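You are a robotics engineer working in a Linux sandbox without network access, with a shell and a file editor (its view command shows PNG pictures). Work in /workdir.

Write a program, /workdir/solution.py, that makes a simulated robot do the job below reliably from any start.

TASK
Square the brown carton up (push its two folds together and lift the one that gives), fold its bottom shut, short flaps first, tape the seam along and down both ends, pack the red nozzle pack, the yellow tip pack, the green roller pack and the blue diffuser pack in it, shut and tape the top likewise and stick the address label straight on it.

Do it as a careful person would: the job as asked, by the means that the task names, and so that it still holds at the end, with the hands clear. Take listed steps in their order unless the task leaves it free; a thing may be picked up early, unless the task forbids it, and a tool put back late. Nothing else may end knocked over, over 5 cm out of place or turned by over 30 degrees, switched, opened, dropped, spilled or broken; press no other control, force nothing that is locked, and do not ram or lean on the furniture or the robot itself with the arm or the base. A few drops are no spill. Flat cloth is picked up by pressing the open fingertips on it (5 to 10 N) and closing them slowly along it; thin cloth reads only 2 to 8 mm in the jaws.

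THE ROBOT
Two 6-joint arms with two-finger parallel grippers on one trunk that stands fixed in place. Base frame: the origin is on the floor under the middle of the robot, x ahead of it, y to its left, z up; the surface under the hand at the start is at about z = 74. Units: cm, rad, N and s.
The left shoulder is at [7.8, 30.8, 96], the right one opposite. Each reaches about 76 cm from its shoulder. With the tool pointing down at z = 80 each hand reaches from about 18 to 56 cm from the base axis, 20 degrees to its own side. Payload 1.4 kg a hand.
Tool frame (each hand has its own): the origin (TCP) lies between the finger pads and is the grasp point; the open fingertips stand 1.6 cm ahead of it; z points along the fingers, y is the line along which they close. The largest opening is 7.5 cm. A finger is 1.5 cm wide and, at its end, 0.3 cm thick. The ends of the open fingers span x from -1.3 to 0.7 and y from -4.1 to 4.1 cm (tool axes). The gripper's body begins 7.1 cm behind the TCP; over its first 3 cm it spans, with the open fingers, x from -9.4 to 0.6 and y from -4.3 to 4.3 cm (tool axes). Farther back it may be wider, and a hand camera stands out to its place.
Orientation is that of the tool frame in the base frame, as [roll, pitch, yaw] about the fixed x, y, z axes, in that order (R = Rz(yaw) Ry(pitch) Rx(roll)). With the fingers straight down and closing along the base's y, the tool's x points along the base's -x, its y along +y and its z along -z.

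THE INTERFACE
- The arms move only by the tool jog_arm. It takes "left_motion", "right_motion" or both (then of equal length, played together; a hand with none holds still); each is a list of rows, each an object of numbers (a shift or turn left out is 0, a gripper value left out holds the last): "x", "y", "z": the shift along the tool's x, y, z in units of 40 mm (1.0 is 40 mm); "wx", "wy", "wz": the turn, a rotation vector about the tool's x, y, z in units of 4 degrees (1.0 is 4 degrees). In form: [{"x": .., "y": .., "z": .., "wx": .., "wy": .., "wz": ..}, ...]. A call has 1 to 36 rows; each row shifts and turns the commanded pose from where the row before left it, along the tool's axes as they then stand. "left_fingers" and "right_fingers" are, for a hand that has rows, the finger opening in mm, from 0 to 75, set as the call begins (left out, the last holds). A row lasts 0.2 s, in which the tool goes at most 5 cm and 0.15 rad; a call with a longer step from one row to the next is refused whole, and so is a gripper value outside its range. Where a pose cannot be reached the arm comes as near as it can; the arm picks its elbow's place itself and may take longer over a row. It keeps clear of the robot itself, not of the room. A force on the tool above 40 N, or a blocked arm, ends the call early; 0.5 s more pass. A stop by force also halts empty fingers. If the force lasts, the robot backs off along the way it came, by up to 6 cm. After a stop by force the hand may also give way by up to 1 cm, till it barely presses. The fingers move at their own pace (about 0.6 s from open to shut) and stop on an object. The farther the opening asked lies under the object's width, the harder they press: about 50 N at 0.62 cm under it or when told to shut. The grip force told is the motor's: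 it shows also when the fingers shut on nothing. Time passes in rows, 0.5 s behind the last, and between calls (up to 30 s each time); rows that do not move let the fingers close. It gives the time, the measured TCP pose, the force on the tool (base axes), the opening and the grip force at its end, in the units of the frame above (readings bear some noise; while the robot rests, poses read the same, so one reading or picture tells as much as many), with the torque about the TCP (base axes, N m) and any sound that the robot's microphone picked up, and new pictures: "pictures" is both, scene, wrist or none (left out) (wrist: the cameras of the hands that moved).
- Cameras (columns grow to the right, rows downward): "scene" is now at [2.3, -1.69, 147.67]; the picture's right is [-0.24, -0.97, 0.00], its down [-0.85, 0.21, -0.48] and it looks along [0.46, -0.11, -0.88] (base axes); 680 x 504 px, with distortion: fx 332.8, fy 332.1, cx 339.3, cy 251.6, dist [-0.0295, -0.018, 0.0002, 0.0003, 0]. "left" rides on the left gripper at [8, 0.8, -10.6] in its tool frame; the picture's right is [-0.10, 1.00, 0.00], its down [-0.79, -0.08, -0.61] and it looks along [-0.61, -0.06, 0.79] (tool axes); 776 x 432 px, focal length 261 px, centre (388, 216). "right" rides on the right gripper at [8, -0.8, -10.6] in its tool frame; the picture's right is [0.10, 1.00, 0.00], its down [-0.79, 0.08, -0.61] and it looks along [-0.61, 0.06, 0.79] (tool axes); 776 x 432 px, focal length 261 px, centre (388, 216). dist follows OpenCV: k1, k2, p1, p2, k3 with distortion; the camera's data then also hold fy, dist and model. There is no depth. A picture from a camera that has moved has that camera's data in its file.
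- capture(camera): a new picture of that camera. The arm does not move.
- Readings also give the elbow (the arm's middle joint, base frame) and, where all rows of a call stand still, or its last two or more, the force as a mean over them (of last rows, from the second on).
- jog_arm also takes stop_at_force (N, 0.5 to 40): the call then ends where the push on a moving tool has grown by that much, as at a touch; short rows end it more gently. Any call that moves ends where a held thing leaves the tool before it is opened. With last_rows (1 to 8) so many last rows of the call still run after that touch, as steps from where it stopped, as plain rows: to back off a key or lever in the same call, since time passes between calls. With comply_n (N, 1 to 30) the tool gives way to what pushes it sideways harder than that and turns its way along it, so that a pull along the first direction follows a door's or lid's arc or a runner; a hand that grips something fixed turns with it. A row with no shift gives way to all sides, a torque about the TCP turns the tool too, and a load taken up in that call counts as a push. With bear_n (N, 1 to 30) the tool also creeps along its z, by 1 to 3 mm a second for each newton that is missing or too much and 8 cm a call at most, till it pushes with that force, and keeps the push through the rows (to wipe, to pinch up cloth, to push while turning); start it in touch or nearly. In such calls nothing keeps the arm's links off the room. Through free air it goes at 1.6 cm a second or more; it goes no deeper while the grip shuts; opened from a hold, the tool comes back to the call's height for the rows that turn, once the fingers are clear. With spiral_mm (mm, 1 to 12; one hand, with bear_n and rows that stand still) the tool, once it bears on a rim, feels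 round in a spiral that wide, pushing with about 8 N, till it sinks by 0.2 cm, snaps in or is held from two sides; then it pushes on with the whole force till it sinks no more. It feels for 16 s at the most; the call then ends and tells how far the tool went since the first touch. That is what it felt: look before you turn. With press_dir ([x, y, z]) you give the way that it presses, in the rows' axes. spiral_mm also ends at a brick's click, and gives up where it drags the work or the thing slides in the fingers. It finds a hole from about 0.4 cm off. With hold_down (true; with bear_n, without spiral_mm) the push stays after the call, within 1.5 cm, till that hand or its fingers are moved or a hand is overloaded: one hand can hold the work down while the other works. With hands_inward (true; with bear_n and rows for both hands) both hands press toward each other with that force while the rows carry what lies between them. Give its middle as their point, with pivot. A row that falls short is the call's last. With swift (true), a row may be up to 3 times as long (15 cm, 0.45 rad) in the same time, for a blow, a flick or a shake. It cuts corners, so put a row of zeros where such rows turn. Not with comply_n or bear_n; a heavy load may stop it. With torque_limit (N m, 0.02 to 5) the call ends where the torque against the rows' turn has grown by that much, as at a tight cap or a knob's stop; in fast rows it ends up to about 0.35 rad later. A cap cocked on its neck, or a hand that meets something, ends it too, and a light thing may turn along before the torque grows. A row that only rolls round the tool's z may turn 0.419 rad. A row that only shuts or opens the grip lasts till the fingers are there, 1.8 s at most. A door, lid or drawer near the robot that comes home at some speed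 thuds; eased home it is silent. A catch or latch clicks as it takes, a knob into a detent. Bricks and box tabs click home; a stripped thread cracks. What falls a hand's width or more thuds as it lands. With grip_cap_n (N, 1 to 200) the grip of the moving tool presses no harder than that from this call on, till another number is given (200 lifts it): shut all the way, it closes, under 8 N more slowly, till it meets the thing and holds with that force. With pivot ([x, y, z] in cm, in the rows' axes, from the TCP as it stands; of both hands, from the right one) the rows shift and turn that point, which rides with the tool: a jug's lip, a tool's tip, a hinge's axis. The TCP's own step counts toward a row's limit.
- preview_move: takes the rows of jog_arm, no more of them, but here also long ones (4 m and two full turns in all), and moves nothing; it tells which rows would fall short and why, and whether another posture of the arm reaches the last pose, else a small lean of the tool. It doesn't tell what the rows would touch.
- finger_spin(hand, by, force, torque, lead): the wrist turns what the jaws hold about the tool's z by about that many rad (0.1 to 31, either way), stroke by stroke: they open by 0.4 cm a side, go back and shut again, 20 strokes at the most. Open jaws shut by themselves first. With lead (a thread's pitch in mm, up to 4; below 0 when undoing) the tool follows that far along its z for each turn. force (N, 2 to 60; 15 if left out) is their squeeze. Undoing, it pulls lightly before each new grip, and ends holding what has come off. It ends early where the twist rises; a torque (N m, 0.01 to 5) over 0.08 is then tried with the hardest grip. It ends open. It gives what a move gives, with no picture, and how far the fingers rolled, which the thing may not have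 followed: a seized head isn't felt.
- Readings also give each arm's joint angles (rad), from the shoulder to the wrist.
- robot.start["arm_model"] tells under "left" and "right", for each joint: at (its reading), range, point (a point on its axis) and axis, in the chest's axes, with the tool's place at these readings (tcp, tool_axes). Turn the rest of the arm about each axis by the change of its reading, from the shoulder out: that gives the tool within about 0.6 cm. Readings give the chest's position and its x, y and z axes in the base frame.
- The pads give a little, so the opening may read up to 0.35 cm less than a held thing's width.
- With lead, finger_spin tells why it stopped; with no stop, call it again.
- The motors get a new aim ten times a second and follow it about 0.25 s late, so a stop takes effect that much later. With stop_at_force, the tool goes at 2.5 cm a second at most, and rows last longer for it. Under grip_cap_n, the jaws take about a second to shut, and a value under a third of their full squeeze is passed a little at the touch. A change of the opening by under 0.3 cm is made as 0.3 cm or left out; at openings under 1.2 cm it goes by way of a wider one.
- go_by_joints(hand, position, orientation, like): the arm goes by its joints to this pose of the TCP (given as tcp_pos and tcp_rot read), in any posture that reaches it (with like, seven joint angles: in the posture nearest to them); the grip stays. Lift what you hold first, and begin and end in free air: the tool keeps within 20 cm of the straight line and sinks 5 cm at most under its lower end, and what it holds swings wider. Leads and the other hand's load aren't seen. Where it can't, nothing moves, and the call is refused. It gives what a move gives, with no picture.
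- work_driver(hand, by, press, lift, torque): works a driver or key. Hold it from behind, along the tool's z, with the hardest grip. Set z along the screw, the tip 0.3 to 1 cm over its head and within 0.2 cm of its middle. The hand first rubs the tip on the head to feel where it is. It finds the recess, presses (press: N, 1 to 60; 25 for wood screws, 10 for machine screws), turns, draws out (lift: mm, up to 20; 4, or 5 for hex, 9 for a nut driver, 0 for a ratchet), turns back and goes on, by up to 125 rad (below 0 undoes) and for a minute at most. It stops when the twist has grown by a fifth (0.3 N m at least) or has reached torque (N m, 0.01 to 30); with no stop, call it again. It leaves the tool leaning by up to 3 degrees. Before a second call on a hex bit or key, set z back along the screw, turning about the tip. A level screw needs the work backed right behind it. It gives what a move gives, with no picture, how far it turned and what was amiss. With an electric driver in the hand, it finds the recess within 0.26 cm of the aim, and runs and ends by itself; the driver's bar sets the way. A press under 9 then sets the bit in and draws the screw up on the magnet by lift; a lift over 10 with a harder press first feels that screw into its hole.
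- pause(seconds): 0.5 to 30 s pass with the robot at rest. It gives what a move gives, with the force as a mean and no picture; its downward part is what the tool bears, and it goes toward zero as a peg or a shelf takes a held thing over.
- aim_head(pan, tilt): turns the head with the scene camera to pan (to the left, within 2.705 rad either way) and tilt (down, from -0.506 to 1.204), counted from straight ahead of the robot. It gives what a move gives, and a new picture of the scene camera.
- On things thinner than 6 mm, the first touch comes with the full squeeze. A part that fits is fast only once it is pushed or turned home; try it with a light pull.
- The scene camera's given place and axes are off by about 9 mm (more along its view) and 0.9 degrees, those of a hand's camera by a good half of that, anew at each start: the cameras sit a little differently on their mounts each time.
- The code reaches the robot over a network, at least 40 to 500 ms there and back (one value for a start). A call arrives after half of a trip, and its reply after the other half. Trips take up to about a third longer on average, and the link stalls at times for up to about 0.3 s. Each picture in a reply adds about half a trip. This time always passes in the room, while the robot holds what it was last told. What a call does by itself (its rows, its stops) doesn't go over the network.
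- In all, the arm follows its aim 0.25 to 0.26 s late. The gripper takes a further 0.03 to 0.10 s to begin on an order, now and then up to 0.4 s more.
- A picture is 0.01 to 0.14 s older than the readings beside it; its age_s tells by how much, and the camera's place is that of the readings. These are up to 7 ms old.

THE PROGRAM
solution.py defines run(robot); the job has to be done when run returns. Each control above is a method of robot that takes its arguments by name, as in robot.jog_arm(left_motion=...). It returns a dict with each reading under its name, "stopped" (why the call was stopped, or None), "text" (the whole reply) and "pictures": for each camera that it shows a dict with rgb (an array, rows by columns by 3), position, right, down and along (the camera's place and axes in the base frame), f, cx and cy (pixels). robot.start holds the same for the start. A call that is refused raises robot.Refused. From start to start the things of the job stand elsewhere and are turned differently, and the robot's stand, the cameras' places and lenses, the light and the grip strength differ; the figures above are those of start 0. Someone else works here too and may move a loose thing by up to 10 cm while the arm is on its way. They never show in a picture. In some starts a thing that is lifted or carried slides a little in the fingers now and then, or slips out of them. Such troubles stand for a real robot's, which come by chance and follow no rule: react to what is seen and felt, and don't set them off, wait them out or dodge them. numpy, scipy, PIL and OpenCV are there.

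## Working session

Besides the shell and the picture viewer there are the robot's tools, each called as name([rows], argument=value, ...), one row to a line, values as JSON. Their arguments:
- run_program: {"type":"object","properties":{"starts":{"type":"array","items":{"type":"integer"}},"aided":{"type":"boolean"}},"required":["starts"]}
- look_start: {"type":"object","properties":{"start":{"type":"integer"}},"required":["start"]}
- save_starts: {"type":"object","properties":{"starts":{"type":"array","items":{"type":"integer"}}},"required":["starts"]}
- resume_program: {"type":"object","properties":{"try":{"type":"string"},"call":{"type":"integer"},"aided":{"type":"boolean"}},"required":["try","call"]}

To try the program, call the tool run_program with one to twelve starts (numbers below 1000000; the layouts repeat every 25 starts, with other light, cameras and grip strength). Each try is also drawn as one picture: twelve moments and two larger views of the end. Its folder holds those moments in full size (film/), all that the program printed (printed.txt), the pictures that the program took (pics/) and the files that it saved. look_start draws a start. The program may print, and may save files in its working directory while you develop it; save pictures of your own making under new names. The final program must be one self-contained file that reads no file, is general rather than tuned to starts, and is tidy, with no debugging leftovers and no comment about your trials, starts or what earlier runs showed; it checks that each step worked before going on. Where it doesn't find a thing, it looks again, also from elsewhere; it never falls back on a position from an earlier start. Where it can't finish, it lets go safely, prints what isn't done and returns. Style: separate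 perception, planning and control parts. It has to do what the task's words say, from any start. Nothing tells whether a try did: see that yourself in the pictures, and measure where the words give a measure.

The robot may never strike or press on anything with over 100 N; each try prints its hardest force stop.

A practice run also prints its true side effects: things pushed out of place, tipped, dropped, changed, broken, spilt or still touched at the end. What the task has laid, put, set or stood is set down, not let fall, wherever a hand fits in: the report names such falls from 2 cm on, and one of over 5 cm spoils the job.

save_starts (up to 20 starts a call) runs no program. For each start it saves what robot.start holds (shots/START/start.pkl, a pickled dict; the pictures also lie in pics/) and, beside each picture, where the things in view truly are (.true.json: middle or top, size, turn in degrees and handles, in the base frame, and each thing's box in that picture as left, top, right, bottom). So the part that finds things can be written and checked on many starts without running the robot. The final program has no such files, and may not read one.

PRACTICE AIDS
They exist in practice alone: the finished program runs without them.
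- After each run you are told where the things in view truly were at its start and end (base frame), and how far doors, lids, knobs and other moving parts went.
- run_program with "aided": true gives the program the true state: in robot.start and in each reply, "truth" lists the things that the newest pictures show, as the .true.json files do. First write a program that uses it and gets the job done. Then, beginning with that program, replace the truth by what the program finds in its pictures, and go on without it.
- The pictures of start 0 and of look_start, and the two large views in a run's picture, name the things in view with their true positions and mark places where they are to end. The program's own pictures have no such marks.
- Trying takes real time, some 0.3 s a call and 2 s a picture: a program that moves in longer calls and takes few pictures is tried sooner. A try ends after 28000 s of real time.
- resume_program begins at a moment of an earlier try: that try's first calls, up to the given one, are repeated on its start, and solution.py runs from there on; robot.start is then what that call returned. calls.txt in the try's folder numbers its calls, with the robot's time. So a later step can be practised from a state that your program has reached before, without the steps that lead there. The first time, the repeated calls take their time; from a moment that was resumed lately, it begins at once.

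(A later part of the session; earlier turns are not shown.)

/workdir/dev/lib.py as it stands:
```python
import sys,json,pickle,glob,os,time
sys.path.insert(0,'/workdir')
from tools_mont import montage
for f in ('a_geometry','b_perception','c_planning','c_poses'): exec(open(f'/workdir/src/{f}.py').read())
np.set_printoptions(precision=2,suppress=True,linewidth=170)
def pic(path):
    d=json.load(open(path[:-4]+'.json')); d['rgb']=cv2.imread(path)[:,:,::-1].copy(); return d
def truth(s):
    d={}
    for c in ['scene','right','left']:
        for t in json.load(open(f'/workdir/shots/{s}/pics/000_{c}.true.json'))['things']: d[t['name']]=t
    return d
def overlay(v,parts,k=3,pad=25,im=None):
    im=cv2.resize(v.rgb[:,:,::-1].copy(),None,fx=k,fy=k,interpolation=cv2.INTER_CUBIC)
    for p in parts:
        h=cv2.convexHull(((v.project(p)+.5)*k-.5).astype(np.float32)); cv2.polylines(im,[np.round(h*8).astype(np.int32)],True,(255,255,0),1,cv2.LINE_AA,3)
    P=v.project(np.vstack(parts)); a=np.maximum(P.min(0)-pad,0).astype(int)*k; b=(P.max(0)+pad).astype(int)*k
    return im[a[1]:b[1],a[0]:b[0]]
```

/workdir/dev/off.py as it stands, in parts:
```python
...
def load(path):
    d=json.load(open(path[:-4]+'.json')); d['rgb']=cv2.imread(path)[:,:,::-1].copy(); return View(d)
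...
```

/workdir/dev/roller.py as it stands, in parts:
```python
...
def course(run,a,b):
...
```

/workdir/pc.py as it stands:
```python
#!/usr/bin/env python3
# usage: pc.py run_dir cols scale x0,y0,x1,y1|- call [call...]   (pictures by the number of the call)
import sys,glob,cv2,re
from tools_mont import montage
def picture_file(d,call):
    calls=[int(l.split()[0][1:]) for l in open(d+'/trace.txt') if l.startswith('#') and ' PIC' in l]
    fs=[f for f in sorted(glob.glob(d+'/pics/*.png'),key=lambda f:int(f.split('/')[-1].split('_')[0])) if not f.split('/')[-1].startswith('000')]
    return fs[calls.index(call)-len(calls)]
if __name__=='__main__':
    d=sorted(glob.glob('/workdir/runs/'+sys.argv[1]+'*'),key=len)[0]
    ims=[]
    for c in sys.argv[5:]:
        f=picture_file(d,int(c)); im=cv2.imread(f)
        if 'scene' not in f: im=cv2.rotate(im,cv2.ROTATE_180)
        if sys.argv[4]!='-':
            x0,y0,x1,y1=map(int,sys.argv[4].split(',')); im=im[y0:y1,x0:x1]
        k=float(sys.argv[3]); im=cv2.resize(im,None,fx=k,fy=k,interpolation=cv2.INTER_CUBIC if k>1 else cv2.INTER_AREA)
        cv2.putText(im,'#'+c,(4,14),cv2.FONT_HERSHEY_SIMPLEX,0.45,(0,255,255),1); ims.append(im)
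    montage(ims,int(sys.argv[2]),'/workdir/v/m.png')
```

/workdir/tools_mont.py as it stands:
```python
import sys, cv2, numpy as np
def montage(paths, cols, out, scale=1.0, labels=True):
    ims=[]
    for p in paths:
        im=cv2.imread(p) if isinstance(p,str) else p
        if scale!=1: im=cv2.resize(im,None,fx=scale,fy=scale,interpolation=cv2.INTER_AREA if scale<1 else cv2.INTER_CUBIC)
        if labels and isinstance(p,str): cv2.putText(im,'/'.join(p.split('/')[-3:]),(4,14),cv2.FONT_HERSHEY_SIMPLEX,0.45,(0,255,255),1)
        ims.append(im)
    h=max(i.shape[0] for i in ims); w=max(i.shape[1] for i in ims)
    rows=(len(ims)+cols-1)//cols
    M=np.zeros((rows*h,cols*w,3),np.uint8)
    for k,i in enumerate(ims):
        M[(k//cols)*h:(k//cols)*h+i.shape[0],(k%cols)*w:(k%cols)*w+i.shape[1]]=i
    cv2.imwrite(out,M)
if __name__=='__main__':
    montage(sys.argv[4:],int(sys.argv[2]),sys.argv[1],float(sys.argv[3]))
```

```bash
cd /workdir; ./pc.py 091_start0 4 1.7 230,100,470,320 189 202 205 209 212 216 222 243 2>&1 | tail -1; grep -n " PIC" runs/091_start0/trace.txt | awk '{print $1}' | tr '\n' ' ' | cut -c1-900; sed -n 55,70p runs/082_start3/trace.txt | cut -c1-170
```

```text
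3:#2 4:#3 5:#4 6:#5 7:#6 8:#7 9:#8 12:#9 17:#10 24:#13 35:#23 46:#33 57:#43 67:#52 72:#56 76:#59 85:#67 89:#68 94:#72 103:#80 105:#81 111:#84 121:#93 126:#96 138:#106 141:#107 146:#108 152:#113 161:#121 167:#125 172:#129 179:#135 189:#144 196:#148 201:#152 207:#157 218:#168 223:#172 227:#176 232:#180 236:#183 243:#189 257:#202 261:#205 266:#209 270:#212 275:#216 282:#222 304:#243 310:#246 313:#247 315:#248 317:#249 322:#250 328:#255 332:#259 337:#263 341:#266 348:#272 366:#289 370:#292 375:#296 379:#299 384:#303 391:#309 421:#338 427:#341 430:#342 435:#343 440:#346 443:#347 448:#348 
XX (6.0, 19.05, 44, (0.0, -6.0)) [-0.3  6.3 19. ] 48.88970810997319
#174 450 move<go<_go<roll R[26.4 6.5 107. ] F[0 -1 2] g2.2 HEARD rip | gun=[30.9 2.5 104.9],-40,t85
#175 450 picture<scene<_go<roll PIC
XX (7.5, 19.05, 52, (0.0, -6.0)) [ 0.3  7.7 19.1] 57.609169230317626
#176 454 move<travel<tape_seam<experiment L[49.1 -4.9 96.2] F[-7 4 -3] g0.0
#177 457 move<tape_seam<experiment L[49.1 -5.2 93.5] F[4 -2 9] g0.0
#178 459 move<tape_seam<experiment L[49.3 -5.1 93.2] F[2 -3 16] g0.0
#179 460 move<go<_go<roll R[24.7 7.1 106.9] F[1 -1 1] g2.2 HEARD rip | gun=[29.2 3.1 104.8],-40,t85
#180 460 picture<scene<_go<roll PIC
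XX (9.3, 19.05, 52, (0.0, -6.0)) [-0.1  9.4 19. ] 57.80073833140456
#181 463 move<go<_go<roll R[23.4 8. 106.8] F[0 0 1] g2.2 | gun=[27.8 3.9 104.8],-40,t85
#182 463 picture<scene<_go<roll PIC
XX (11.0, 19.05, 52, (0.0, -6.0)) [-0.4 10.9 19.2] 58.84087193511567
#183 465 move<go<_go<tape_second_end R[22.3 9.2 105.3] F[1 0 -3] g2.2 | gun=[26.7 5.2 103.1],-40,t84
#184 465 picture<scene<_go<tape_second_end PIC
XX (np.float64(12.0), 19.05, 52, (0.0, -5.0)) [ 0.1 13.3 16.7] 55.61004748445848
```

View /workdir/v/m.png

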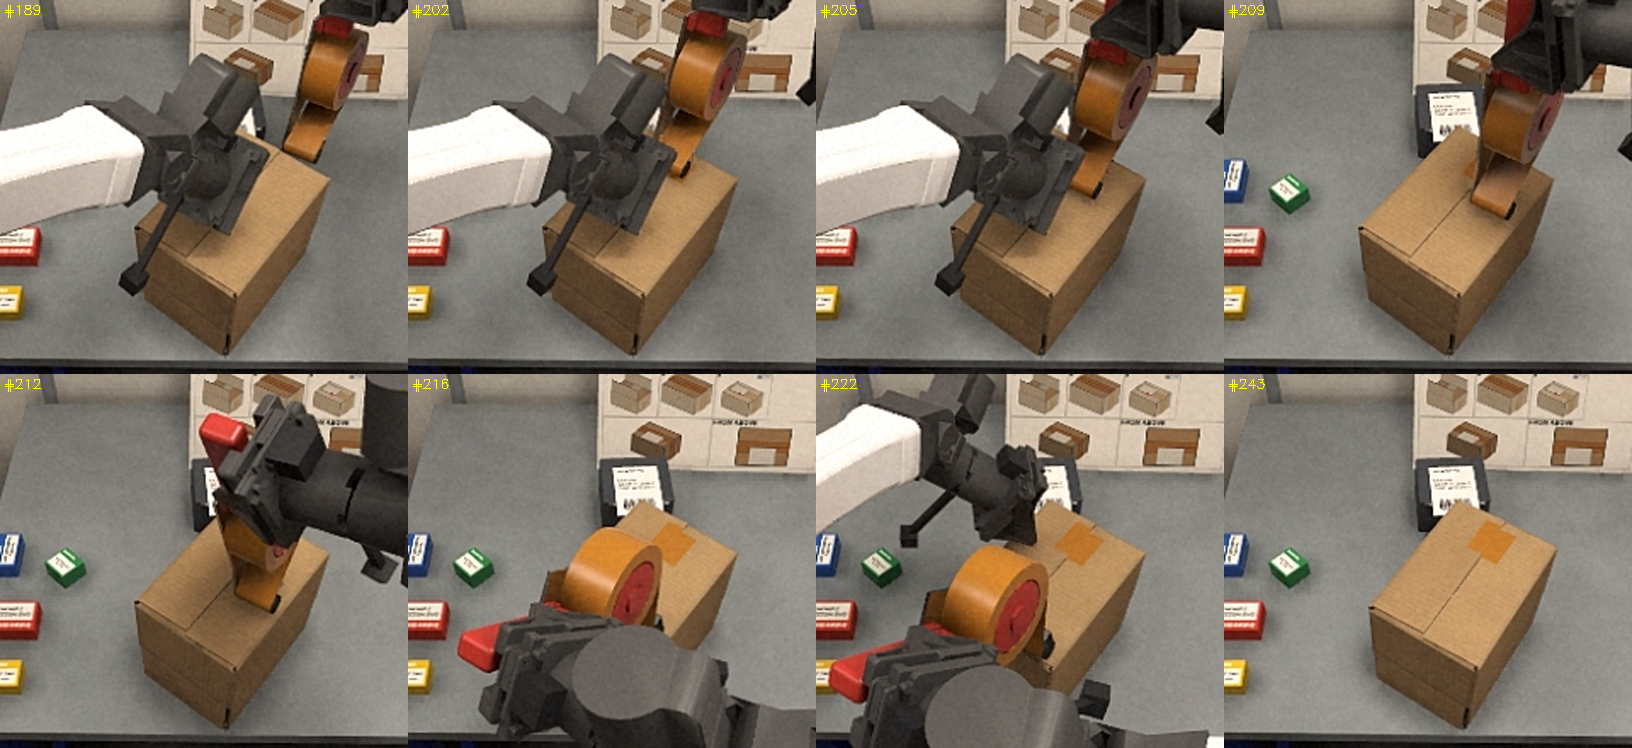

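```bash
cd /workdir; python3 - <<'E'
import pickle
L=pickle.load(open('runs/091_start5/log.pkl','rb'))
for n,name,ch,x,aim in L:
    if n in (237,):
        for t in x.get('truth') or []:
            if 'carton' not in t['name'] and 'pack' not in t['name']: print(t)
        print(x['text'][:1500])
E
ls dev; grep -n "XX" -r dev/*.py | head; sed -n 1,110p src/b_perception.py
```

```text
{'name': 'address label', 'centre': [67.2, 13.6, 81.5], 'size': [7.6, 11.4, 0.0], 'yaw': -99.0, 'tilt': 0, 'foot_top_z': [81.4, 81.6]}
{'name': 'red tape gun', 'centre': [40.1, -3.6, 108.0], 'size': [30.7, 12.5, 5.8], 'yaw': -35.0, 'tilt': 88, 'foot_top_z': [91.4, 124.6], 'handles': [[35.4, -0.4, 115.6]]}
taken
cam.py
col.py
ctl0.py
dry.sh
drysim.py
e1.py
e10.py
e11.py
e12.py
e13.py
e14.py
e15.py
e16.py
e17.py
e18.py
e19.py
e2.py
e20.py
e21.py
e22.py
e23.py
e24.py
e25.py
e26.py
e27.py
e28.py
e29.py
e3.py
e30.py
e31.py
e32.py
e4.py
e5.py
e6.py
e7.py
e8.py
e9.py
flat.py
force.py
kin.py
lag.py
last.py
layouts.py
lib.py
list.py
off.py
p5.py
reach1.py
reach2.py
reach3.py
reach4.py
reach5.py
reach6.py
reach7.py
reach8.py
rig.py
roller.py
s_clamp.py
s_fold.py
s_label.py
s_pack.py
s_pinch.py
s_roll.py
s_roll2.py
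s_tape.py
survey.py
t1.py
t10.py
t2.py
t20.py
t3.py
t4.py
t5.py
t6.py
t7.py
t8.py
t9.py
t_aside.py
t_cap.py
t_face.py
t_face2.py
t_far.py
t_g.py
t_h.py
t_h2.py
t_p.py
t_p2.py
t_pinch.py
t_roll.py
t_roll2.py
t_roller.py
t_scan.py
top.py
walls.py
wrap.py
x1.py
x2.py
x20.py
x21.py
x3.py
x4.py
xt.py
dev/x2.py:7:        frames, holds = plan_roll(start, job.station, ahead, bench.solid(), bench.blocks("carton")); note("XX", force, holds)
dev/x2.py:15:            note("XX", *[arms.point(s, finger_edge(INWARD[s])) for s in SIDES], "Fy %.0f %.0f" % tuple(exerted(s, arms.aim[s], arms.pose(s), arms.point(s))[1] for s in SIDES), true_box(px), px.T["th"]["now"], w["th"]["centre"], w.get("C right wall", {}).get("centre"))
dev/x3.py:24:        note("XX", alpha, *out)
dev/x4.py:11:        go(*a, **k); roller.correct(AHEAD * (true()[0] - roller.place())[0]); job.eyes.scene(); note("XX", a, *true())


# =====================================================================================================================
# Perception: colours as compared with the bare table, and known shapes fitted to their outlines.
# =====================================================================================================================

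Fit = namedtuple("Fit", "values misfit seen")

# For each colour: the range of its hue and the strength from which a pixel counts as of that colour.
COLOURS = {"card": (-76, -36, 0.21), "red": (-30, 15, 0.4), "yellow": (-100, -71, 0.35), "green": (-170, -120, 0.3),
           "blue": (100, 155, 0.28), "gun": (-72, 15, 0.36), "tape": (-72, -40, 0.6)}
TOP_VIEW = np.stack(np.meshgrid(np.arange(15.0, 100.0, 0.2), np.arange(-90.0, 70.0, 0.2), indexing="ij"), axis=-1)


class View:
    """A picture with the camera that took it. Balls that cover the robot mark where things may be hidden."""

    def __init__(self, picture, mount=np.zeros(6), hiding=()):
        axes = Rotation.from_matrix(np.column_stack([picture["right"], picture["down"], picture["along"]])).as_matrix()
        self.rgb = np.asarray(picture["rgb"])
        self.position = np.array(picture["position"], float) + axes @ mount[:3]
        self.R = axes @ turned_by(mount[3:])
        self.K = np.array([[picture["f"], 0, picture["cx"]], [0, picture.get("fy", picture["f"]), picture["cy"]], [0, 0, 1.0]])
        self.distortion = np.array(picture.get("dist", np.zeros(5)), float)
        self.hidden = np.zeros(self.rgb.shape[:2], np.uint8)
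        for ball in hiding:
            depth = (ball[:3] - self.position) @ self.R[:, 2]
            if depth > 3.0:
                radius = self.K[0, 0] * (ball[3] + 1.5) * norm(ball[:3] - self.position) / depth ** 2
                cv2.circle(self.hidden, tuple(np.clip(self.project(ball[:3]), -9999, 9999).astype(int).tolist()), int(radius), 1, -1)

    def project(self, points):
        local = (np.asarray(points, float) - self.position) @ self.R
        x, y = (local[..., k] / np.maximum(local[..., 2], 0.1) for k in (0, 1))
        k1, k2, p1, p2, k3 = self.distortion
        r2 = np.minimum(x * x + y * y, 2.5)
        gain = 1 + r2 * (k1 + r2 * (k2 + r2 * k3))
        bent = np.stack([x * gain + 2 * p1 * x * y + p2 * (r2 + 2 * x * x), y * gain + 2 * p2 * x * y + p1 * (r2 + 2 * y * y)], -1)
        return bent * np.diag(self.K)[:2] + self.K[:2, 2]

    def rays(self, pixels):
        pixels = np.asarray(pixels, float)
        flat = cv2.undistortPoints(pixels.reshape(-1, 1, 2), self.K, self.distortion).reshape(-1, 2)
        return (np.column_stack([flat, np.ones(len(flat))]) @ self.R.T).reshape(pixels.shape[:-1] + (3,))

    def at_height(self, pixels, z):
        rays = self.rays(pixels)
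        return self.position + rays * ((z - self.position[2]) / np.minimum(rays[..., 2], -1e-3))[..., None]

    def sample(self, image, points):
        """An image's values where these points are seen; zero outside the picture."""
        pixels = self.project(points).astype(np.float32).reshape(-1, points.shape[-2], 2)
        values = cv2.remap(image.astype(np.float32), pixels[..., 0], pixels[..., 1], cv2.INTER_LINEAR)
        return values.reshape(points.shape[:-1] + image.shape[2:])

    def from_above(self, image, z):
        return self.sample(image, np.dstack([TOP_VIEW, np.full(TOP_VIEW.shape[:2], z)]))

    def tones(self):
        """Hue, strength of colour and lightness of every pixel, as compared with the bare table."""
        logs = np.log(cv2.GaussianBlur(self.rgb.astype(np.float32), (0, 0), 0.6) + 4.0)
        rows, columns = np.mgrid[0:logs.shape[0]:6, 0:logs.shape[1]:6]
        x, y, _ = self.at_height(np.dstack([columns, rows]), TABLE).transpose(2, 0, 1)
        near = logs[rows, columns]
        grey = np.ptp(near, axis=2) < 0.3
        table = near[grey & (x > 35) & (x < 78) & (y > -55) & (y < 45)]
        table = table if len(table) > 100 else near[grey]
        table = table[table[:, 1] > np.percentile(table[:, 1], 75) - 0.45]
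        red, green, blue = (logs - np.median(table, axis=0)).transpose(2, 0, 1)
        return np.degrees(np.arctan2(blue - green, red - green)), np.hypot(blue - green, red - green), green

    def coloured(self, colour):
        """How surely (0 to 1) each pixel is of a colour."""
        hue, strength, light = self.tones
        if colour == "white":
            return np.clip((light - 0.1) / 0.2, 0, 1) * (strength < 0.35)
        low, high, least = COLOURS[colour]
        return np.clip((strength / least - 0.6) / 0.8, 0, 1) * ((hue > low) & (hue < high) & (light > -1.8))

    def evidence(self, *colours):
        """For each pixel: up to 1 where it has one of the colours, down to -1 where it shows something else."""
        evidence = 2 * np.max([self.coloured(colour) for colour in colours], axis=0) - 1
        return np.where(self.hidden, np.maximum(evidence, 0), evidence).astype(np.float32)

    def patches(self, mask, z, least, most):
        """Middles of the patches of a mask that cover between least and most square cm at a height, largest first."""
        count, names, stats, middles = cv2.connectedComponentsWithStats(mask.astype(np.uint8))
        found = []
        for k in range(1, count):
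            p, right, below = self.at_height(middles[k] + vec(0, 0, 1, 0, 0, 1).reshape(3, 2), z)
            area = stats[k, cv2.CC_STAT_AREA] * norm(np.cross(right - p, below - p))
            if least < area < most:
                found.append((area, p))
        return [p for _, p in sorted(found, key=lambda patch: -patch[0])]


def fit_outline(view, evidence, shape, guesses, steps, margin=4.0):
    """Fits the values of a shape (values -> convex sets of points) so that its outline holds most of the evidence."""
    steps = np.asarray(steps, float)
    points = np.vstack([part for guess in guesses for part in shape(guess)])
    pixels = view.project(points)
    border = margin * view.K[0, 0] / norm(points.mean(axis=0) - view.position)
    low = np.maximum(pixels.min(axis=0) - border, 0).astype(int)
    high = np.minimum(pixels.max(axis=0) + border, evidence.shape[::-1]).astype(int)
    if (high - low).min() < 8:
        return Fit(np.array(guesses[0], float), 1.0, 0.0)
    zoom = 360.0 / (high - low).max()
    field = cv2.resize(evidence[low[1]:high[1], low[0]:high[0]], None, fx=zoom, fy=zoom, interpolation=cv2.INTER_LINEAR)
```

```bash
cd /workdir; sed -n 110,160p src/b_perception.py; cat dev/x4.py; cat dev/roller.py | head -40
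```

```text
    def outline(values):
        mask = np.zeros(field.shape, np.uint8)
        for part in shape(values):
            hull = cv2.convexHull(((view.project(part) - low + 0.5) * zoom - 0.5).astype(np.float32))
            cv2.fillConvexPoly(mask, np.round(np.clip(hull, -9999, 9999) * 16).astype(np.int32), 1, cv2.LINE_8, 4)
        return mask

    def held(values):
        return cv2.sumElems(cv2.copyTo(field, outline(values)))[0]

    first = np.array(max(guesses, key=held), float)
    size = max(outline(first).sum(), 1)
    best = np.zeros(len(steps))
    for reach in (1.0, -0.5, 0.25):
        simplex = best + np.vstack([0 * best, reach * np.eye(len(steps))])
        best = optimize.minimize(lambda u: 2e-4 * u @ u - held(first + u * steps) / size, best, method="Nelder-Mead",
                                 options={"initial_simplex": simplex, "xatol": 0.03, "fatol": 1e-3, "maxfev": 70 * len(steps)}).x
    mask = outline(first + best * steps)
    inside, around = field[mask > 0], field[(cv2.distanceTransform(1 - mask, cv2.DIST_L2, 3) < 0.5 * zoom * border) & (mask == 0)]
    size = max(len(inside), 1)
    return Fit(first + best * steps, ((inside < -0.5).sum() + (around > 0.5).sum()) / size, (inside > 0.5).sum() / size)


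def calibrate_head(pictures):
    """The scene camera's offset on its mount, from corners on the table that it sees at several poses of the head."""
    level = TABLE + 1.5
    views = [View(picture) for picture in pictures]
    tops = [view.from_above(cv2.cvtColor(view.rgb, cv2.COLOR_RGB2GRAY), level).astype(np.uint8) for view in views]
    region = (TOP_VIEW[..., 0] > 22) & (TOP_VIEW[..., 0] < 72) & (TOP_VIEW[..., 1] > -55) & (TOP_VIEW[..., 1] < 40)
    marks = cv2.goodFeaturesToTrack(tops[0], 120, 0.01, 8, mask=region.astype(np.uint8), blockSize=5)
    pixels, known = [], []
    for view, top in zip(views, tops):
        top = np.clip(top * (np.median(tops[0][region & (top > 0)]) / np.median(top[region & (top > 0)])), 0, 255).astype(np.uint8)
        there, _, _ = cv2.calcOpticalFlowPyrLK(tops[0], top, marks, None, winSize=(17, 17), maxLevel=2)
        back, _, _ = cv2.calcOpticalFlowPyrLK(top, tops[0], there, None, winSize=(17, 17), maxLevel=2)
        pixels.append(view.project(np.column_stack([TOP_VIEW[0, 0] + 0.2 * there[:, 0, ::-1], np.full(len(marks), level)])))
        within = ((pixels[-1] > 12) & (pixels[-1] < vec(*view.rgb.shape[1::-1]) - 12)).all(axis=1)
        known.append(within & (np.linalg.norm(back - marks, axis=2)[:, 0] < 0.4))
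    known = np.array(known, float)[..., None]

    def spread(values):
        return (values - (values * known).sum(axis=0) / np.maximum(known.sum(axis=0), 1)) * known / 0.06

    def misses(mount):
        mounted = [View(picture, mount) for picture in pictures]
        place, above = (np.array([view.at_height(seen, z)[:, :2] for view, seen in zip(mounted, pixels)]) for z in (level, level + 1))
        apart, slope = spread(place), spread(above - place)
        height = -(apart * slope).sum(axis=(0, 2)) / ((slope ** 2).sum(axis=(0, 2)) + 0.25)
        return np.r_[(apart + slope * height[:, None]).ravel(), height / 2.0, mount[:3] / 1.0, mount[3:] / 0.02]

def experiment(job, px):
    arms, bench = job.arms, job.bench
    box, top = on_table(44.35, -7.9, 57), BOTTOM_UP
    px.pause(seconds=0.5)
    true = lambda: true_roller_now(job, px, box)
    arms.load["right"] = GUN_IN_HAND
    bench.carton, bench.form, bench.gun = box, standing_form(top, 90., 90., 90.), None
    roller = Roller(arms, box); roller.correct(true()[0] - roller.place())
    go = roller.go
    def _go(*a, **k):
        go(*a, **k); roller.correct(AHEAD * (true()[0] - roller.place())[0]); job.eyes.scene(); note("XX", a, *true())
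    roller.go = _go
    job.tape_first_end(roller, top); job.tape_seam(roller, top); job.tape_second_end(roller, top)
# python3 dev/roller.py run_start from to : true roller course
from lib import *
def course(run,a,b):
    L=pickle.load(open(glob.glob(f'/workdir/runs/{run}*')[0]+'/log.pkl','rb')); T={}
    for k,(n,name,ch,x,aim) in enumerate(L):
        aim=L[min(k+1,len(L)-1)][4]
        fresh=[t['name'] for t in x.get('truth') or []]
        for t in x.get('truth') or []: T[t['name']]=t
        if a<=n<=b and 'right_tcp_pos' in x and 'red tape gun' in fresh and (ch.startswith('move<go') or x.get('heard')):
            g=T['red tape gun']; c=vec(*g['centre']); R=Rotation.from_euler('xyz',x['right_tcp_rot']).as_matrix(); Rg=R@GUN_GRASP.R.T
            u,v=unit(Rg@vec(-9.35,-1.75,0)),unit(vec(*g['handles'][0])-c); G=turned_by(np.cross(u,v))@Rg
            C=T['brown carton']; yaw=C['yaw']+90
            if abs(wrap(yaw))>110: yaw+=180
            B=rot_z(yaw); o=vec(*C['centre'][:2],74)+(B@vec(7.85,0,0) if C['tilt']>45 and C['centre'][2]>85 else 0)
            o=BOX(T) or Pose(o,B)
            r=o.R.T@(c+G@GUN_ROLLER-o.p); ax=o.R.T@G[:,0]; z=o.R.T@G[:,2]
            rd=o.R.T@(vec(*x['right_tcp_pos'])+Rg@(GUN_ROLLER-GUN_GRASP.p)-o.p)
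            now=Pose(vec(*x['right_tcp_pos']),R); pt=o.p+o.R@rd; A=Pose(*aim['right'])
            F=o.R.T@(exerted('right',A,now,pt)-exerted('right',bearing('right',now,(pt+Rg@(GUN_MIDDLE-GUN_ROLLER),UP*5)),now,pt))
            print(n,'F',F.round(1),'roller',r.round(1),'off',(r-rd).round(1),'lam %.0f roll %.0f yaw %.0f'%(np.degrees(np.arctan2(-ax[1],-ax[2])),np.degrees(np.arcsin(z[2])),np.degrees(np.arcsin(-z[1]))),'box',o.p[:2].round(1),round(yaw_of(o.R)),x.get('heard') or '')
def BOX(T): return None
if __name__=='__main__': course(sys.argv[1],int(sys.argv[2]),int(sys.argv[3]))
```

```bash
cd /workdir/dev; python3 roller.py 091_start5 206 258; echo; python3 roller.py 091_start7 190 238; echo; python3 roller.py 091_start0 190 206; echo;  python3 roller.py 082_start3 137 197
```

```text
206 F [ 5.4 -0.5  3. ] roller [  0.1 -17.4  11. ] off [ 0.6 -1.2 -1. ] lam -9 roll 2 yaw 1 box [44.  -5.4] 58 
207 F [ 5.2 -0.5  2.9] roller [  0.4 -17.8  11.2] off [ 0.5 -1.2 -0.9] lam -9 roll 2 yaw 1 box [44.  -5.4] 58 
208 F [6.4 2.6 2.8] roller [ -0.2 -12.8  11. ] off [ 0.4 -1.5 -1.2] lam -14 roll 3 yaw 2 box [44.  -5.4] 58 
209 F [5.9 4.4 1.9] roller [  0.5 -12.8  10.5] off [ 0.2 -1.7 -1.1] lam -10 roll 3 yaw 0 box [44.  -5.4] 58 
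210 F [4.2 3.4 3.1] roller [  0.8 -12.8  12.6] off [ 0.3 -1.7 -1. ] lam -9 roll 3 yaw -0 box [44.  -5.4] 58 
211 F [5.2 3.5 2.5] roller [  0.8 -12.7  15.5] off [ 0.3 -1.6 -1. ] lam -9 roll 3 yaw -0 box [44.  -5.4] 58 
212 F [ 4.9 -0.6  2.8] roller [  1.4 -14.3  15.7] off [ 0.8 -1.2 -0.9] lam -9 roll 2 yaw 0 box [44.  -5.4] 58 
213 F [ 4.4 -0.7  3. ] roller [ -0.7 -14.1  10.2] off [ 0.5 -1.2 -1.1] lam -9 roll 3 yaw 0 box [44.  -5.4] 58 
214 F [ 4.3 -0.6  2.8] roller [ -0.6 -14.2  10.7] off [ 0.5 -1.2 -1. ] lam -9 roll 3 yaw 0 box [44.  -5.4] 58 
215 F [6.1 4.6 2.3] roller [ -1.  -12.7  10.9] off [ 0.3 -1.7 -1. ] lam -9 roll 3 yaw 0 box [44.  -5.4] 58 
216 F [6.1 4.7 2.3] roller [ -0.8 -12.8  10.9] off [ 0.4 -1.9 -1. ] lam -9 roll 2 yaw 0 box [44.  -5.4] 58 
217 F [6.  3.8 2.4] roller [ -0.7 -12.9  13.4] off [ 0.3 -1.8 -1.1] lam -8 roll 3 yaw 0 box [44.  -5.4] 58 rip
218 F [6.2 3.6 2.4] roller [ -0.5 -12.6  15.9] off [ 0.3 -1.6 -1. ] lam -9 roll 3 yaw 0 box [44.  -5.4] 58 
219 F [5.5 2.9 3. ] roller [ -0.6 -12.8  16.4] off [ 0.2 -1.7 -1. ] lam -9 roll 3 yaw 0 box [44.  -5.4] 58 
220 F [5.2 2.9 3.2] roller [ -0.5 -12.9  16.7] off [ 0.3 -1.8 -1.1] lam -8 roll 3 yaw 0 box [44.  -5.4] 58 
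221 F [5.  2.9 3.2] roller [ -0.5 -12.9  17.2] off [ 0.3 -1.8 -1. ] lam -8 roll 3 yaw 0 box [44.  -5.4] 58 
222 F [5.1 2.8 3.2] roller [ -0.5 -12.7  17.8] off [ 0.4 -1.8 -1. ] lam -9 roll 2 yaw 0 box [44.  -5.4] 58 
223 F [5.7 2.5 2.1] roller [ -0.5 -12.1  18.8] off [ 0.4 -1.8 -1. ] lam -9 roll 2 yaw 1 box [44.  -5.4] 58 rip
224 F [ 6.3 -0.2  3.1] roller [-1.4 -7.9 19.1] off [ 0.3 -1.4 -1.1] lam -16 roll 4 yaw 3 box [44.  -5.4] 58 
225 F [ 6.4  0.5 -9.3] roller [-0.1 -7.1 19. ] off [ 0.4 -1.  -0.6] lam -11 roll 0 yaw 1 box [44.  -5.4] 58 rip
226 F [ 4.5  0.6 -8.1] roller [-0.1 -6.9 19. ] off [ 0.3 -1.2 -0.6] lam -5 roll 0 yaw -0 box [44.  -5.4] 58 
228 F [ 3.7  1.  -7. ] roller [-0.  -6.3 19. ] off [ 0.3 -1.5 -0.5] lam 0 roll 0 yaw -0 box [44.  -5.4] 58 
229 F [ 3.2  0.8 -7.1] roller [-0.3 -4.2 19. ] off [ 0.4 -1.5 -0.4] lam 4 roll 0 yaw -0 box [44.  -5.4] 58 rip
233 F [ 2.8  0.3 -7.5] roller [-0.7 -1.9 19.1] off [ 0.3 -1.5 -0.2] lam 10 roll 1 yaw -0 box [44.1 -5.3] 58 rip
235 F [ 4.  -0.5 -9. ] roller [-0.7  0.5 19.1] off [ 0.5 -1.7 -0. ] lam 18 roll 1 yaw 0 box [44.1 -5.3] 58 rip, rip
236 F [  5.4  -2.2 -10.6] roller [-1.   2.6 19.1] off [ 0.4 -1.6  0.2] lam 26 roll 2 yaw -0 box [44.1 -5.3] 58 rip
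238 F [  6.4  -4.2 -10.6] roller [-0.4  4.7 19. ] off [ 0.4 -1.5  0.5] lam 37 roll 1 yaw -0 box [44.1 -5.2] 58 rip
239 F [  9.6  -7.2 -11.7] roller [-0.5  7.  19. ] off [ 0.4 -1.4  0.6] lam 45 roll 2 yaw -0 box [44.1 -5.2] 58 rip
240 F [ 9.7 -7.5 -8.9] roller [-0.4  8.4 19.1] off [ 0.4 -1.5  1. ] lam 54 roll 2 yaw -0 box [44.1 -5.2] 58 rip
245 F [ 8.8 -6.  -7.4] roller [-0.4  9.7 19.2] off [ 0.5 -1.6  1.1] lam 55 roll 2 yaw -0 box [44.1 -5.2] 58 rip
246 F [12.5 -9.  -6.4] roller [-1.1 13.2 15.3] off [ 0.7 -1.4  0.6] lam 51 roll 6 yaw 1 box [44.1 -5.2] 58 
248 F [12.9 -9.3 -5.4] roller [-0.4 14.1 12.5] off [ 0.7 -1.5  0.6] lam 50 roll 7 yaw 2 box [44.1 -5.2] 58 
249 F [12.4 -8.6 -1.5] roller [ 0.6 14.7 12.6] off [ 0.6 -1.5  0.8] lam 54 roll 3 yaw 0 box [44.1 -5.2] 58 
250 F [ 11.4 -10.5  -1. ] roller [-0.3 12.4 12.2] off [ 0.8 -1.   0.7] lam 56 roll 3 yaw -1 box [44.1 -5.2] 58 
251 F [ 12.5 -11.9  -2.2] roller [ 0.1 12.3 10.8] off [ 0.7 -1.2  0.8] lam 56 roll 3 yaw -1 box [44.1 -5.2] 58 
252 F [ 13.1 -12.5  -2.8] roller [ 0.1 12.3  9.2] off [ 0.7 -1.2  0.8] lam 56 roll 3 yaw -1 box [44.1 -5.2] 58 
253 F [ 13.3 -11.9  -7.5] roller [ 0.3 12.5  8.9] off [ 0.5 -1.2  0.4] lam 46 roll 3 yaw -1 box [44.1 -5.2] 58 
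254 F [ 14.8 -11.9 -12.2] roller [ 1.2 13.4  9.6] off [ 0.4 -1.3  0.2] lam 38 roll 1 yaw -1 box [44.1 -5.2] 58 
255 F [ 15.2 -10.5 -14.5] roller [ 1.6 14.3 10.4] off [ 0.5 -1.2  0.1] lam 30 roll -1 yaw 0 box [44.1 -5.2] 58 
256 F [ 14.8  -8.4 -15.3] roller [ 2.  14.7 11.6] off [ 0.6 -1.2 -0.1] lam 23 roll -3 yaw 0 box [44.1 -5.2] 58 
257 F [ 13.2  -6.2 -14.2] roller [ 1.9 14.9 12.5] off [ 0.5 -1.  -0.3] lam 17 roll -4 yaw -0 box [44.1 -5.2] 58 
258 F [ 11.4  -2.8 -11. ] roller [-1.9 18.6 10.2] off [ 0.3 -1.8 -0.5] lam 16 roll 2 yaw -0 box [44.1 -5.2] 58 snap

196 F [ 7.2 -0.9  2.8] roller [ -0.6 -14.9  11.9] off [-0.2  0.4 -0.2] lam -13 roll 4 yaw -0 box [42.8 -7.8] 61 
197 F [ 6.  -0.8  2.6] roller [  0.1 -15.1  11.9] off [-0.3  0.2 -0.3] lam -13 roll 3 yaw -0 box [42.8 -7.8] 61 
198 F [7.5 3.3 3. ] roller [ -0.2 -13.   11.6] off [-0.5 -0.6 -0.4] lam -14 roll 4 yaw 0 box [42.8 -7.8] 61 
199 F [7.8 4.1 2.4] roller [ -0.  -12.9  11.5] off [-0.6 -0.6 -0.5] lam -12 roll 4 yaw -0 box [42.8 -7.8] 61 
200 F [7.4 3.  3.3] roller [  0.5 -13.   13.8] off [-0.4 -0.6 -0.5] lam -12 roll 4 yaw -0 box [42.8 -7.8] 61 rip
201 F [7.6 2.9 3.3] roller [  0.5 -12.9  16.5] off [-0.4 -0.4 -0.4] lam -12 roll 4 yaw -0 box [42.8 -7.8] 61 rip
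202 F [7.8 2.3 3.7] roller [  0.2 -12.9  17.2] off [-0.6 -0.4 -0.4] lam -12 roll 5 yaw -0 box [42.8 -7.8] 61 
203 F [7.7 2.2 3.9] roller [  0.2 -13.   17.5] off [-0.5 -0.4 -0.4] lam -12 roll 5 yaw -0 box [42.8 -7.8] 61 
204 F [7.8 1.9 2.9] roller [  0.4 -12.5  18.4] off [-0.4 -0.4 -0.4] lam -13 roll 4 yaw -0 box [42.8 -7.8] 61 rip
205 F [7.2 1.4 2.5] roller [  0.3 -11.2  19.2] off [-0.4 -0.2 -0.3] lam -15 roll 4 yaw 1 box [42.8 -7.8] 61 
206 F [ 7.3 -0.3 -6.5] roller [ 0.3 -7.5 19. ] off [-0.1  0.1 -0.1] lam -14 roll 2 yaw 0 box [42.8 -7.8] 61 rip
207 F [ 6.8  0.3 -7. ] roller [ 0.5 -7.  19.1] off [-0.4  0.1 -0. ] lam -9 roll 3 yaw -0 box [42.8 -7.8] 61 rip
209 F [ 4.9  0.4 -6.7] roller [ 0.4 -6.  19.1] off [-0.4  0.1 -0. ] lam -5 roll 2 yaw -1 box [42.8 -7.8] 61 
210 F [ 4.4  0.4 -6.9] roller [ 0.3 -4.3 19.1] off [-0.2 -0.  -0.1] lam -0 roll 2 yaw -1 box [42.8 -7.8] 61 rip
214 F [ 4.5 -0.1 -7.9] roller [-0.2 -1.8 19.1] off [-0.5 -0.2 -0. ] lam 6 roll 3 yaw -1 box [42.9 -7.7] 61 rip
216 F [ 4.6 -0.9 -8.9] roller [-0.2  0.3 19.1] off [-0.5 -0.2 -0. ] lam 14 roll 3 yaw -2 box [42.9 -7.7] 61 rip
217 F [ 4.6 -2.1 -9.3] roller [-0.1  2.2 19.1] off [-0.5 -0.2  0.1] lam 23 roll 3 yaw -2 box [42.9 -7.7] 61 rip
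219 F [  6.7  -4.8 -11. ] roller [-0.   5.  19.1] off [-0.5 -0.   0.1] lam 33 roll 3 yaw -2 box [42.9 -7.7] 61 rip
220 F [  9.8  -8.2 -12.1] roller [-0.4  7.  19.1] off [-0.7 -0.2  0.2] lam 42 roll 3 yaw -2 box [42.9 -7.7] 61 rip
221 F [ 9.7 -8.  -8.7] roller [-0.5  8.2 19.1] off [-0.7 -0.2  0.2] lam 50 roll 4 yaw -2 box [42.9 -7.6] 61 rip
226 F [ 8.1 -6.2 -7.3] roller [-0.3  9.6 19.1] off [-0.7 -0.3  0.3] lam 51 roll 3 yaw -3 box [42.9 -7.6] 61 rip
227 F [11.8 -9.6 -7.1] roller [-0.8 13.3 15.6] off [-0.4 -0.   0.1] lam 47 roll 7 yaw -1 box [42.9 -7.6] 61 
229 F [ 13.1 -10.3  -6.7] roller [-0.2 14.1 13.3] off [-0.5 -0.  -0. ] lam 47 roll 8 yaw -0 box [42.9 -7.6] 61 
230 F [12.  -9.1 -2.2] roller [ 1.1 14.3 13.3] off [-0.5 -0.2  0.1] lam 51 roll 3 yaw -3 box [42.9 -7.6] 61 
231 F [ 11.5 -11.3  -1.8] roller [-0.1 12.2 12.9] off [-0.4  0.2  0.1] lam 53 roll 4 yaw -3 box [42.9 -7.6] 61 
232 F [ 12.4 -12.6  -3.1] roller [ 0.2 12.2 11.1] off [-0.5  0.3  0. ] lam 52 roll 4 yaw -4 box [42.9 -7.6] 61 
233 F [ 12.6 -12.9  -3.2] roller [ 0.2 12.2  9.2] off [-0.5  0.2 -0.1] lam 52 roll 4 yaw -3 box [42.9 -7.6] 61 
234 F [ 14.6 -13.6  -9.7] roller [ 1.1 12.5  9.6] off [-0.4  0.1 -0.1] lam 43 roll 3 yaw -2 box [42.9 -7.7] 61 
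235 F [ 17.  -14.  -15.3] roller [ 2.1 13.7 10.3] off [-0.4  0.4 -0.2] lam 34 roll 1 yaw -2 box [42.9 -7.7] 61 
236 F [ 17.1 -11.9 -17.1] roller [ 2.6 13.9 11.5] off [-0.3  0.3 -0.1] lam 27 roll -2 yaw -1 box [42.9 -7.7] 61 
237 F [ 15.7  -9.1 -16.6] roller [ 2.6 14.1 12.6] off [-0.4  0.5 -0.2] lam 20 roll -3 yaw -1 box [42.9 -7.7] 61 snap
238 F [ 15.6  -5.6 -16.1] roller [-1.1 17.9 10.3] off [-0.3 -0.2 -0.3] lam 18 roll 2 yaw -1 box [42.9 -7.8] 61 

190 F [5.8 0.2 2.3] roller [ -0.1 -14.5  11.7] off [ 0.3  0.7 -0.2] lam -14 roll 2 yaw 1 box [47.  -5.5] 54 
191 F [5.1 0.1 2.6] roller [  0.2 -14.9  11.7] off [ 0.1  0.5 -0.3] lam -14 roll 2 yaw 1 box [47.  -5.5] 54 
192 F [5.8 4.4 2.4] roller [ -0.4 -12.9  11.5] off [-0.1 -0.2 -0.4] lam -15 roll 3 yaw 1 box [47.  -5.5] 54 
193 F [5.2 4.9 2.3] roller [ -0.2 -12.8  11.3] off [-0.3 -0.2 -0.4] lam -14 roll 3 yaw 0 box [47.  -5.5] 54 
194 F [5.1 4.  2.6] roller [  0.3 -12.9  13.9] off [-0.1 -0.2 -0.4] lam -14 roll 3 yaw 0 box [47.  -5.5] 54 rip
195 F [6.  3.9 2.6] roller [  0.4 -12.8  16.5] off [-0.1 -0.2 -0.4] lam -14 roll 3 yaw 0 box [47.  -5.5] 54 rip
196 F [6.8 3.4 2.8] roller [  0.4 -12.9  17.3] off [-0.  -0.1 -0.4] lam -14 roll 3 yaw 0 box [47.  -5.5] 54 
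197 F [6.7 3.2 3.1] roller [  0.4 -12.8  17.5] off [ 0.  -0.1 -0.5] lam -14 roll 3 yaw 0 box [47.  -5.5] 54 
198 F [7.6 3.  2.1] roller [  0.1 -12.3  18.6] off [-0.2 -0.2 -0.5] lam -14 roll 3 yaw 1 box [47.  -5.5] 54 
199 F [7.  0.1 3.5] roller [-0.3 -8.3 19.1] off [-0.1  0.1 -0.3] lam -20 roll 4 yaw 3 box [47.  -5.5] 54 
200 F [ 6.1  0.  -6.9] roller [ 0.1 -7.4 19.1] off [-0.1  0.5  0. ] lam -17 roll 2 yaw 2 box [47.  -5.5] 54 snap, rip
201 F [ 4.5  0.2 -7.3] roller [ 0.6 -6.9 19. ] off [-0.2  0.3 -0.2] lam -11 roll 1 yaw 1 box [47.  -5.5] 54 rip
203 F [ 3.7  0.3 -7.1] roller [-1.1 -5.4 19.1] off [-0.1  0.4 -0.2] lam -7 roll 1 yaw 1 box [47.  -5.5] 54 
204 F [ 3.6  0.4 -7.4] roller [-1.4 -4.1 19. ] off [ 0.   0.3 -0.4] lam -2 roll 1 yaw 0 box [47.  -5.5] 54 rip

138 F [ 0.9 -0.1 -0.2] roller [ -0.3 -15.   12.8] off [-0.7 -1.4 -0.6] lam -8 roll 5 yaw 0 box [44.4 -7.8] 57 
140 F [ 1.1 -0.1 -0.3] roller [ -0.1 -14.9  12.9] off [-0.7 -1.4 -0.5] lam -8 roll 5 yaw 0 box [44.4 -7.8] 57 
142 F [-0.1  4.4 -0.6] roller [ -0.1 -12.3  12.9] off [-0.8 -1.9 -0.5] lam -9 roll 5 yaw 1 box [44.4 -7.8] 57 rip
144 F [-0.3  4.9 -0.9] roller [ -0.1 -12.3  12.9] off [-0.9 -2.  -0.5] lam -8 roll 5 yaw -0 box [44.4 -7.8] 57 
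146 F [-0.7  3.9  0.2] roller [ -0.1 -12.3  14.9] off [-1.  -1.9 -0.5] lam -7 roll 5 yaw -0 box [44.4 -7.8] 57 rip
148 F [-0.8  4.   0.1] roller [  0.  -12.4  16.8] off [-0.9 -2.  -0.6] lam -7 roll 5 yaw -0 box [44.4 -7.8] 57 rip
150 F [ 0.6  3.6 -0.6] roller [ -0.  -12.2  17.9] off [-0.8 -1.9 -0.6] lam -7 roll 5 yaw -0 box [44.4 -7.8] 57 
152 F [-0.7  2.6 -1.8] roller [  0.3 -10.7  19. ] off [-0.6 -1.8 -0.5] lam -9 roll 3 yaw 1 box [44.4 -7.8] 57 
154 F [ 0.1  0.1 -5.9] roller [-0.3 -8.7 19.2] off [-0.6 -1.3 -0.3] lam -9 roll 5 yaw -0 box [44.4 -7.8] 57 rip
156 F [ 0.9  0.7 -6.3] roller [-0.5 -8.  19.2] off [-0.9 -1.5 -0.3] lam -4 roll 5 yaw -1 box [44.4 -7.8] 57 
158 F [-0.2  0.6 -6.1] roller [-0.2 -6.  19.2] off [-1.1 -1.6 -0.3] lam -1 roll 5 yaw -2 box [44.4 -7.8] 57 rip
160 F [-0.1  0.6 -6. ] roller [ 0.1 -4.  19.1] off [-1.  -1.6 -0.3] lam 3 roll 4 yaw -2 box [44.4 -7.8] 57 rip
164 F [ 0.9  0.3 -6.6] roller [-0.3 -1.6 19.1] off [-1.2 -1.7 -0.2] lam 10 roll 5 yaw -2 box [44.4 -7.9] 57 rip, rip
166 F [ 0.6  0.6 -6.4] roller [ 0.   0.2 19.1] off [-1.2 -1.8 -0.1] lam 19 roll 4 yaw -3 box [44.4 -7.9] 57 rip
168 F [-0.7  0.8 -5.3] roller [ 0.1  1.8 19.2] off [-1.3 -2.   0.2] lam 30 roll 4 yaw -4 box [44.3 -7.9] 57 rip
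170 F [ 1.  -0.2 -6.6] roller [-0.1  4.4 19.1] off [-1.3 -1.9  0.5] lam 40 roll 3 yaw -4 box [44.3 -7.9] 57 rip
172 F [ 1.2 -0.4 -6.6] roller [-0.2  6.3 19. ] off [-1.4 -1.8  0.8] lam 49 roll 3 yaw -5 box [44.3 -7.9] 57 rip
174 F [ 0.6  0.2 -5.7] roller [ 0.3  7.7 19.1] off [-1.1 -1.7  1.2] lam 58 roll 2 yaw -5 box [44.3 -7.9] 57 rip
179 F [ 0.2  0.5 -5.3] roller [-0.   9.4 19. ] off [-1.  -1.7  1.2] lam 58 roll 2 yaw -4 box [44.3 -7.9] 57 rip
181 F [ 0.3  0.6 -5.4] roller [-0.3 10.8 19.2] off [-1.2 -1.8  1.4] lam 59 roll 2 yaw -5 box [44.3 -7.9] 57 
183 F [ 0.4 -0.4 -2.8] roller [ 0.1 12.9 17.1] off [-1.1 -1.8  1.2] lam 56 roll 3 yaw -4 box [44.3 -7.9] 57 
185 F [ 0.6 -1.  -0.4] roller [ 0.6 12.9 15.5] off [-1.  -1.5  1. ] lam 59 roll 1 yaw -4 box [44.3 -7.9] 57 
187 F [ 1.  -5.2 -1.5] roller [ 0.4 12.9 15.3] off [-0.8 -1.2  1.1] lam 59 roll 1 yaw -4 box [44.4 -7.9] 57 rip
189 F [ 1.4 -5.8 -1.9] roller [ 0.2 12.9 13.5] off [-0.8 -1.2  1.1] lam 59 roll 0 yaw -4 box [44.4 -7.9] 57 rip
191 F [ 1.6 -6.1 -2.3] roller [ 0.  13.  11.8] off [-0.9 -1.1  1. ] lam 58 roll 0 yaw -4 box [44.4 -7.9] 57 
193 F [ 0.6 -4.3 -1.4] roller [ 0.1 12.9 11.3] off [-1.  -1.5  0.6] lam 48 roll 1 yaw -3 box [44.4 -7.9] 57 
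195 F [-0.4 -3.5 -0.9] roller [ 0.2 12.9 11.6] off [-1.2 -1.7  0.4] lam 40 roll 2 yaw -3 box [44.4 -7.9] 57 snap
197 F [ 0.5 -0.5 -1.2] roller [-0.1 16.  12.3] off [-1.3 -2.2  0.5] lam 40 roll 2 yaw -4 box [44.3 -8. ] 57 
```

```bash
cd /workdir/dev; cat > t_tape_rule.py <<'E'
import io,contextlib,glob,re,sys
from roller import *
for d in sorted(glob.glob('/workdir/runs/*')):
    run=d.split('/')[-1]
    buf=io.StringIO()
    try:
        with contextlib.redirect_stdout(buf): course(run,0,9999)
    except Exception as e: pass
    lines=buf.getvalue().splitlines()
    if len(lines)>4: print(run,len(lines),sum('rip' in l for l in lines),sum('snap' in l for l in lines))
E
python3 t_tape_rule.py; cat s_tape.py | head -70
```

```text
075_start3 31 12 2
081_start3 15 5 2
082_start3 28 15 1
091_start0 81 6 3
091_start5 144 34 5
091_start7 100 29 3


def hold_down(r, box, top, avoid, F=15):
    def full(side, pose, hand):
        pl = arm_chain(side, solve_joints(side, pose)[0])[0]
        return np.vstack([arm_balls(side, pose, hand)] + [np.r_[pl[1] + (pl[2] - pl[1]) * t, 4.0] for t in (.25, .5, .75)])
    G = np.vstack([full('right', p, r.hand('right')[::2]) for p in avoid]); LH = hand_balls('left', 0)
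    best = []
    for px, ps in ((3.5, -3), (3.5, -1), (3.5, 1)):
        pt = box.p + box.R @ vec(px, ps, top)
        for pitch in (30, 40, 50):
            for az in range(-115, -30, 15):
                pose = placing(pt, pointing(pitch, az))
                m = reach_margin('left', pose, bearing('left', pose, pt, -UP * F), shifted(pose, UP * 3))
                if m > 0.03: best.append((round(ball_clearance(full('left', pose, LH), G), 1), round(m, 2), px, ps, pitch, az))
    _, _, px, ps, pitch, az = max(best); print('hold', max(best))
    pt = box.p + box.R @ vec(px, ps, top); pose = placing(pt, pointing(pitch, az))
    r.travel('left', shifted(pose, UP * 3), solid_of(r, top, 0), 0.0, keep=2.0)
    for f in (F / 2, F): r.move({'left': bearing('left', pose, pt, -UP * f)}, step=1.0)


def tape(r, top):
    box = standing(r)
    r.travel('right', gun_pose(box, -16, top - 5, -10), solid_of(r, top, 0)); r.snap(show=False); gun_line(r, box, 'ready')
    fix = vec(0, 0, 0); drift = vec(0, 0, 0)
    dry = 'dry' in r.reply
    true = lambda: box.R.T @ ((read_roller(r) if dry else true_roller(r)) - box.p)
    def go(s, z, lam, F=(0, 0), pic=False, step=0.6, learn=(0, 0, 0), show=True):
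        r.move({'right': gun_pose(box, s + fix[1] + drift[1], z + fix[2] + drift[2], lam, F, fix[0] + drift[0])}, step=step, turn=4); r.snap(show=False)
        if show: gun_line(r, box, '%.1f %.1f %s' % (s, z, F))
        if pic: r.snap(cam='left', show=False)
        if not dry:
            drift[:] += learn * (vec(0, s, z) - true())
            fix[:] = box.R.T @ (read_roller(r) - true_roller(r))
    go(-15, top - 6.5, -10, show=False)
    go(-14, top - 6.5, -10, learn=vec(.7, .5, .5))
    go(-12.55, top - 6.5, -10, (5, 0))
    go(-12.55, top - 0.5, -10, (4, 0), learn=vec(.5, 0, 0))
    for k in range(8):
        go(-12.55, top + 0.4 * k, -10, (3.5, 0))
        if true()[1] > -11.6: break
    drift[1:] = 0
    go(-10, top + 1.2, -10, (0, -5), learn=vec(.7, 0, 0))
    go(-7, top + 1.2, -5, (0, -6), learn=vec(.7, 0, 0))
    go(-4, top + 1.2, 0, (0, -6), learn=vec(.5, 0, 0))
    r.move({'left': [r.pose('left'), shifted(r.pose('left'), box.R @ vec(2, 2, 4))]}, step=1.2)
    r.travel('left', Pose(vec(42, 38, 98), pointing(55, -70)), solid_of(r, top, 0))
    go(0, top + 1.2, 15, (0, -6), learn=vec(.5, 0, 0))
    go(4, top + 1.2, 35, (0, -6), learn=vec(.5, 0, 0))
    go(7.5, top + 1.2, 52, (0, -6), learn=vec(.5, 0, 0))
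    hold_down(r, box, top, [gun_pose(box, s, z, lam) for s, z, lam in ((8, top + 1.2, 55), (12.5, top, 55), (12.5, top - 6, 55), (13, top - 6, 25))])
    go(11, top + 1.2, 52, (0, -6), learn=vec(.5, 0, 0))
    for k in range(8):
        go(12 + 0.5 * k, top + 1.2, 52, (0, -5))
        if true()[2] < top + 0.3: break
    z = true()[2] if not dry else top - 2
    go(12.55, z, 52, (-5, 0))
    go(12.55, top - 4, 52, (-5, 0), learn=vec(.5, 0, 0))
    go(12.55, top - 7, 52, (-5, 0))
    for lam in (40, 32, 24, 17):
        go(12.55, top - 7, lam, (-4, 0))
        if r.log[-1][2].get('heard') == 'snap': break
    go(15.5, top - 6, lam)
    r.move({'left': [r.pose('left'), shifted(r.pose('left'), vec(0, 3, 5))]}, step=1.2)
    r.travel('left', Pose(vec(42, 38, 98), pointing(55, -70)), solid_of(r, top, 0))
```

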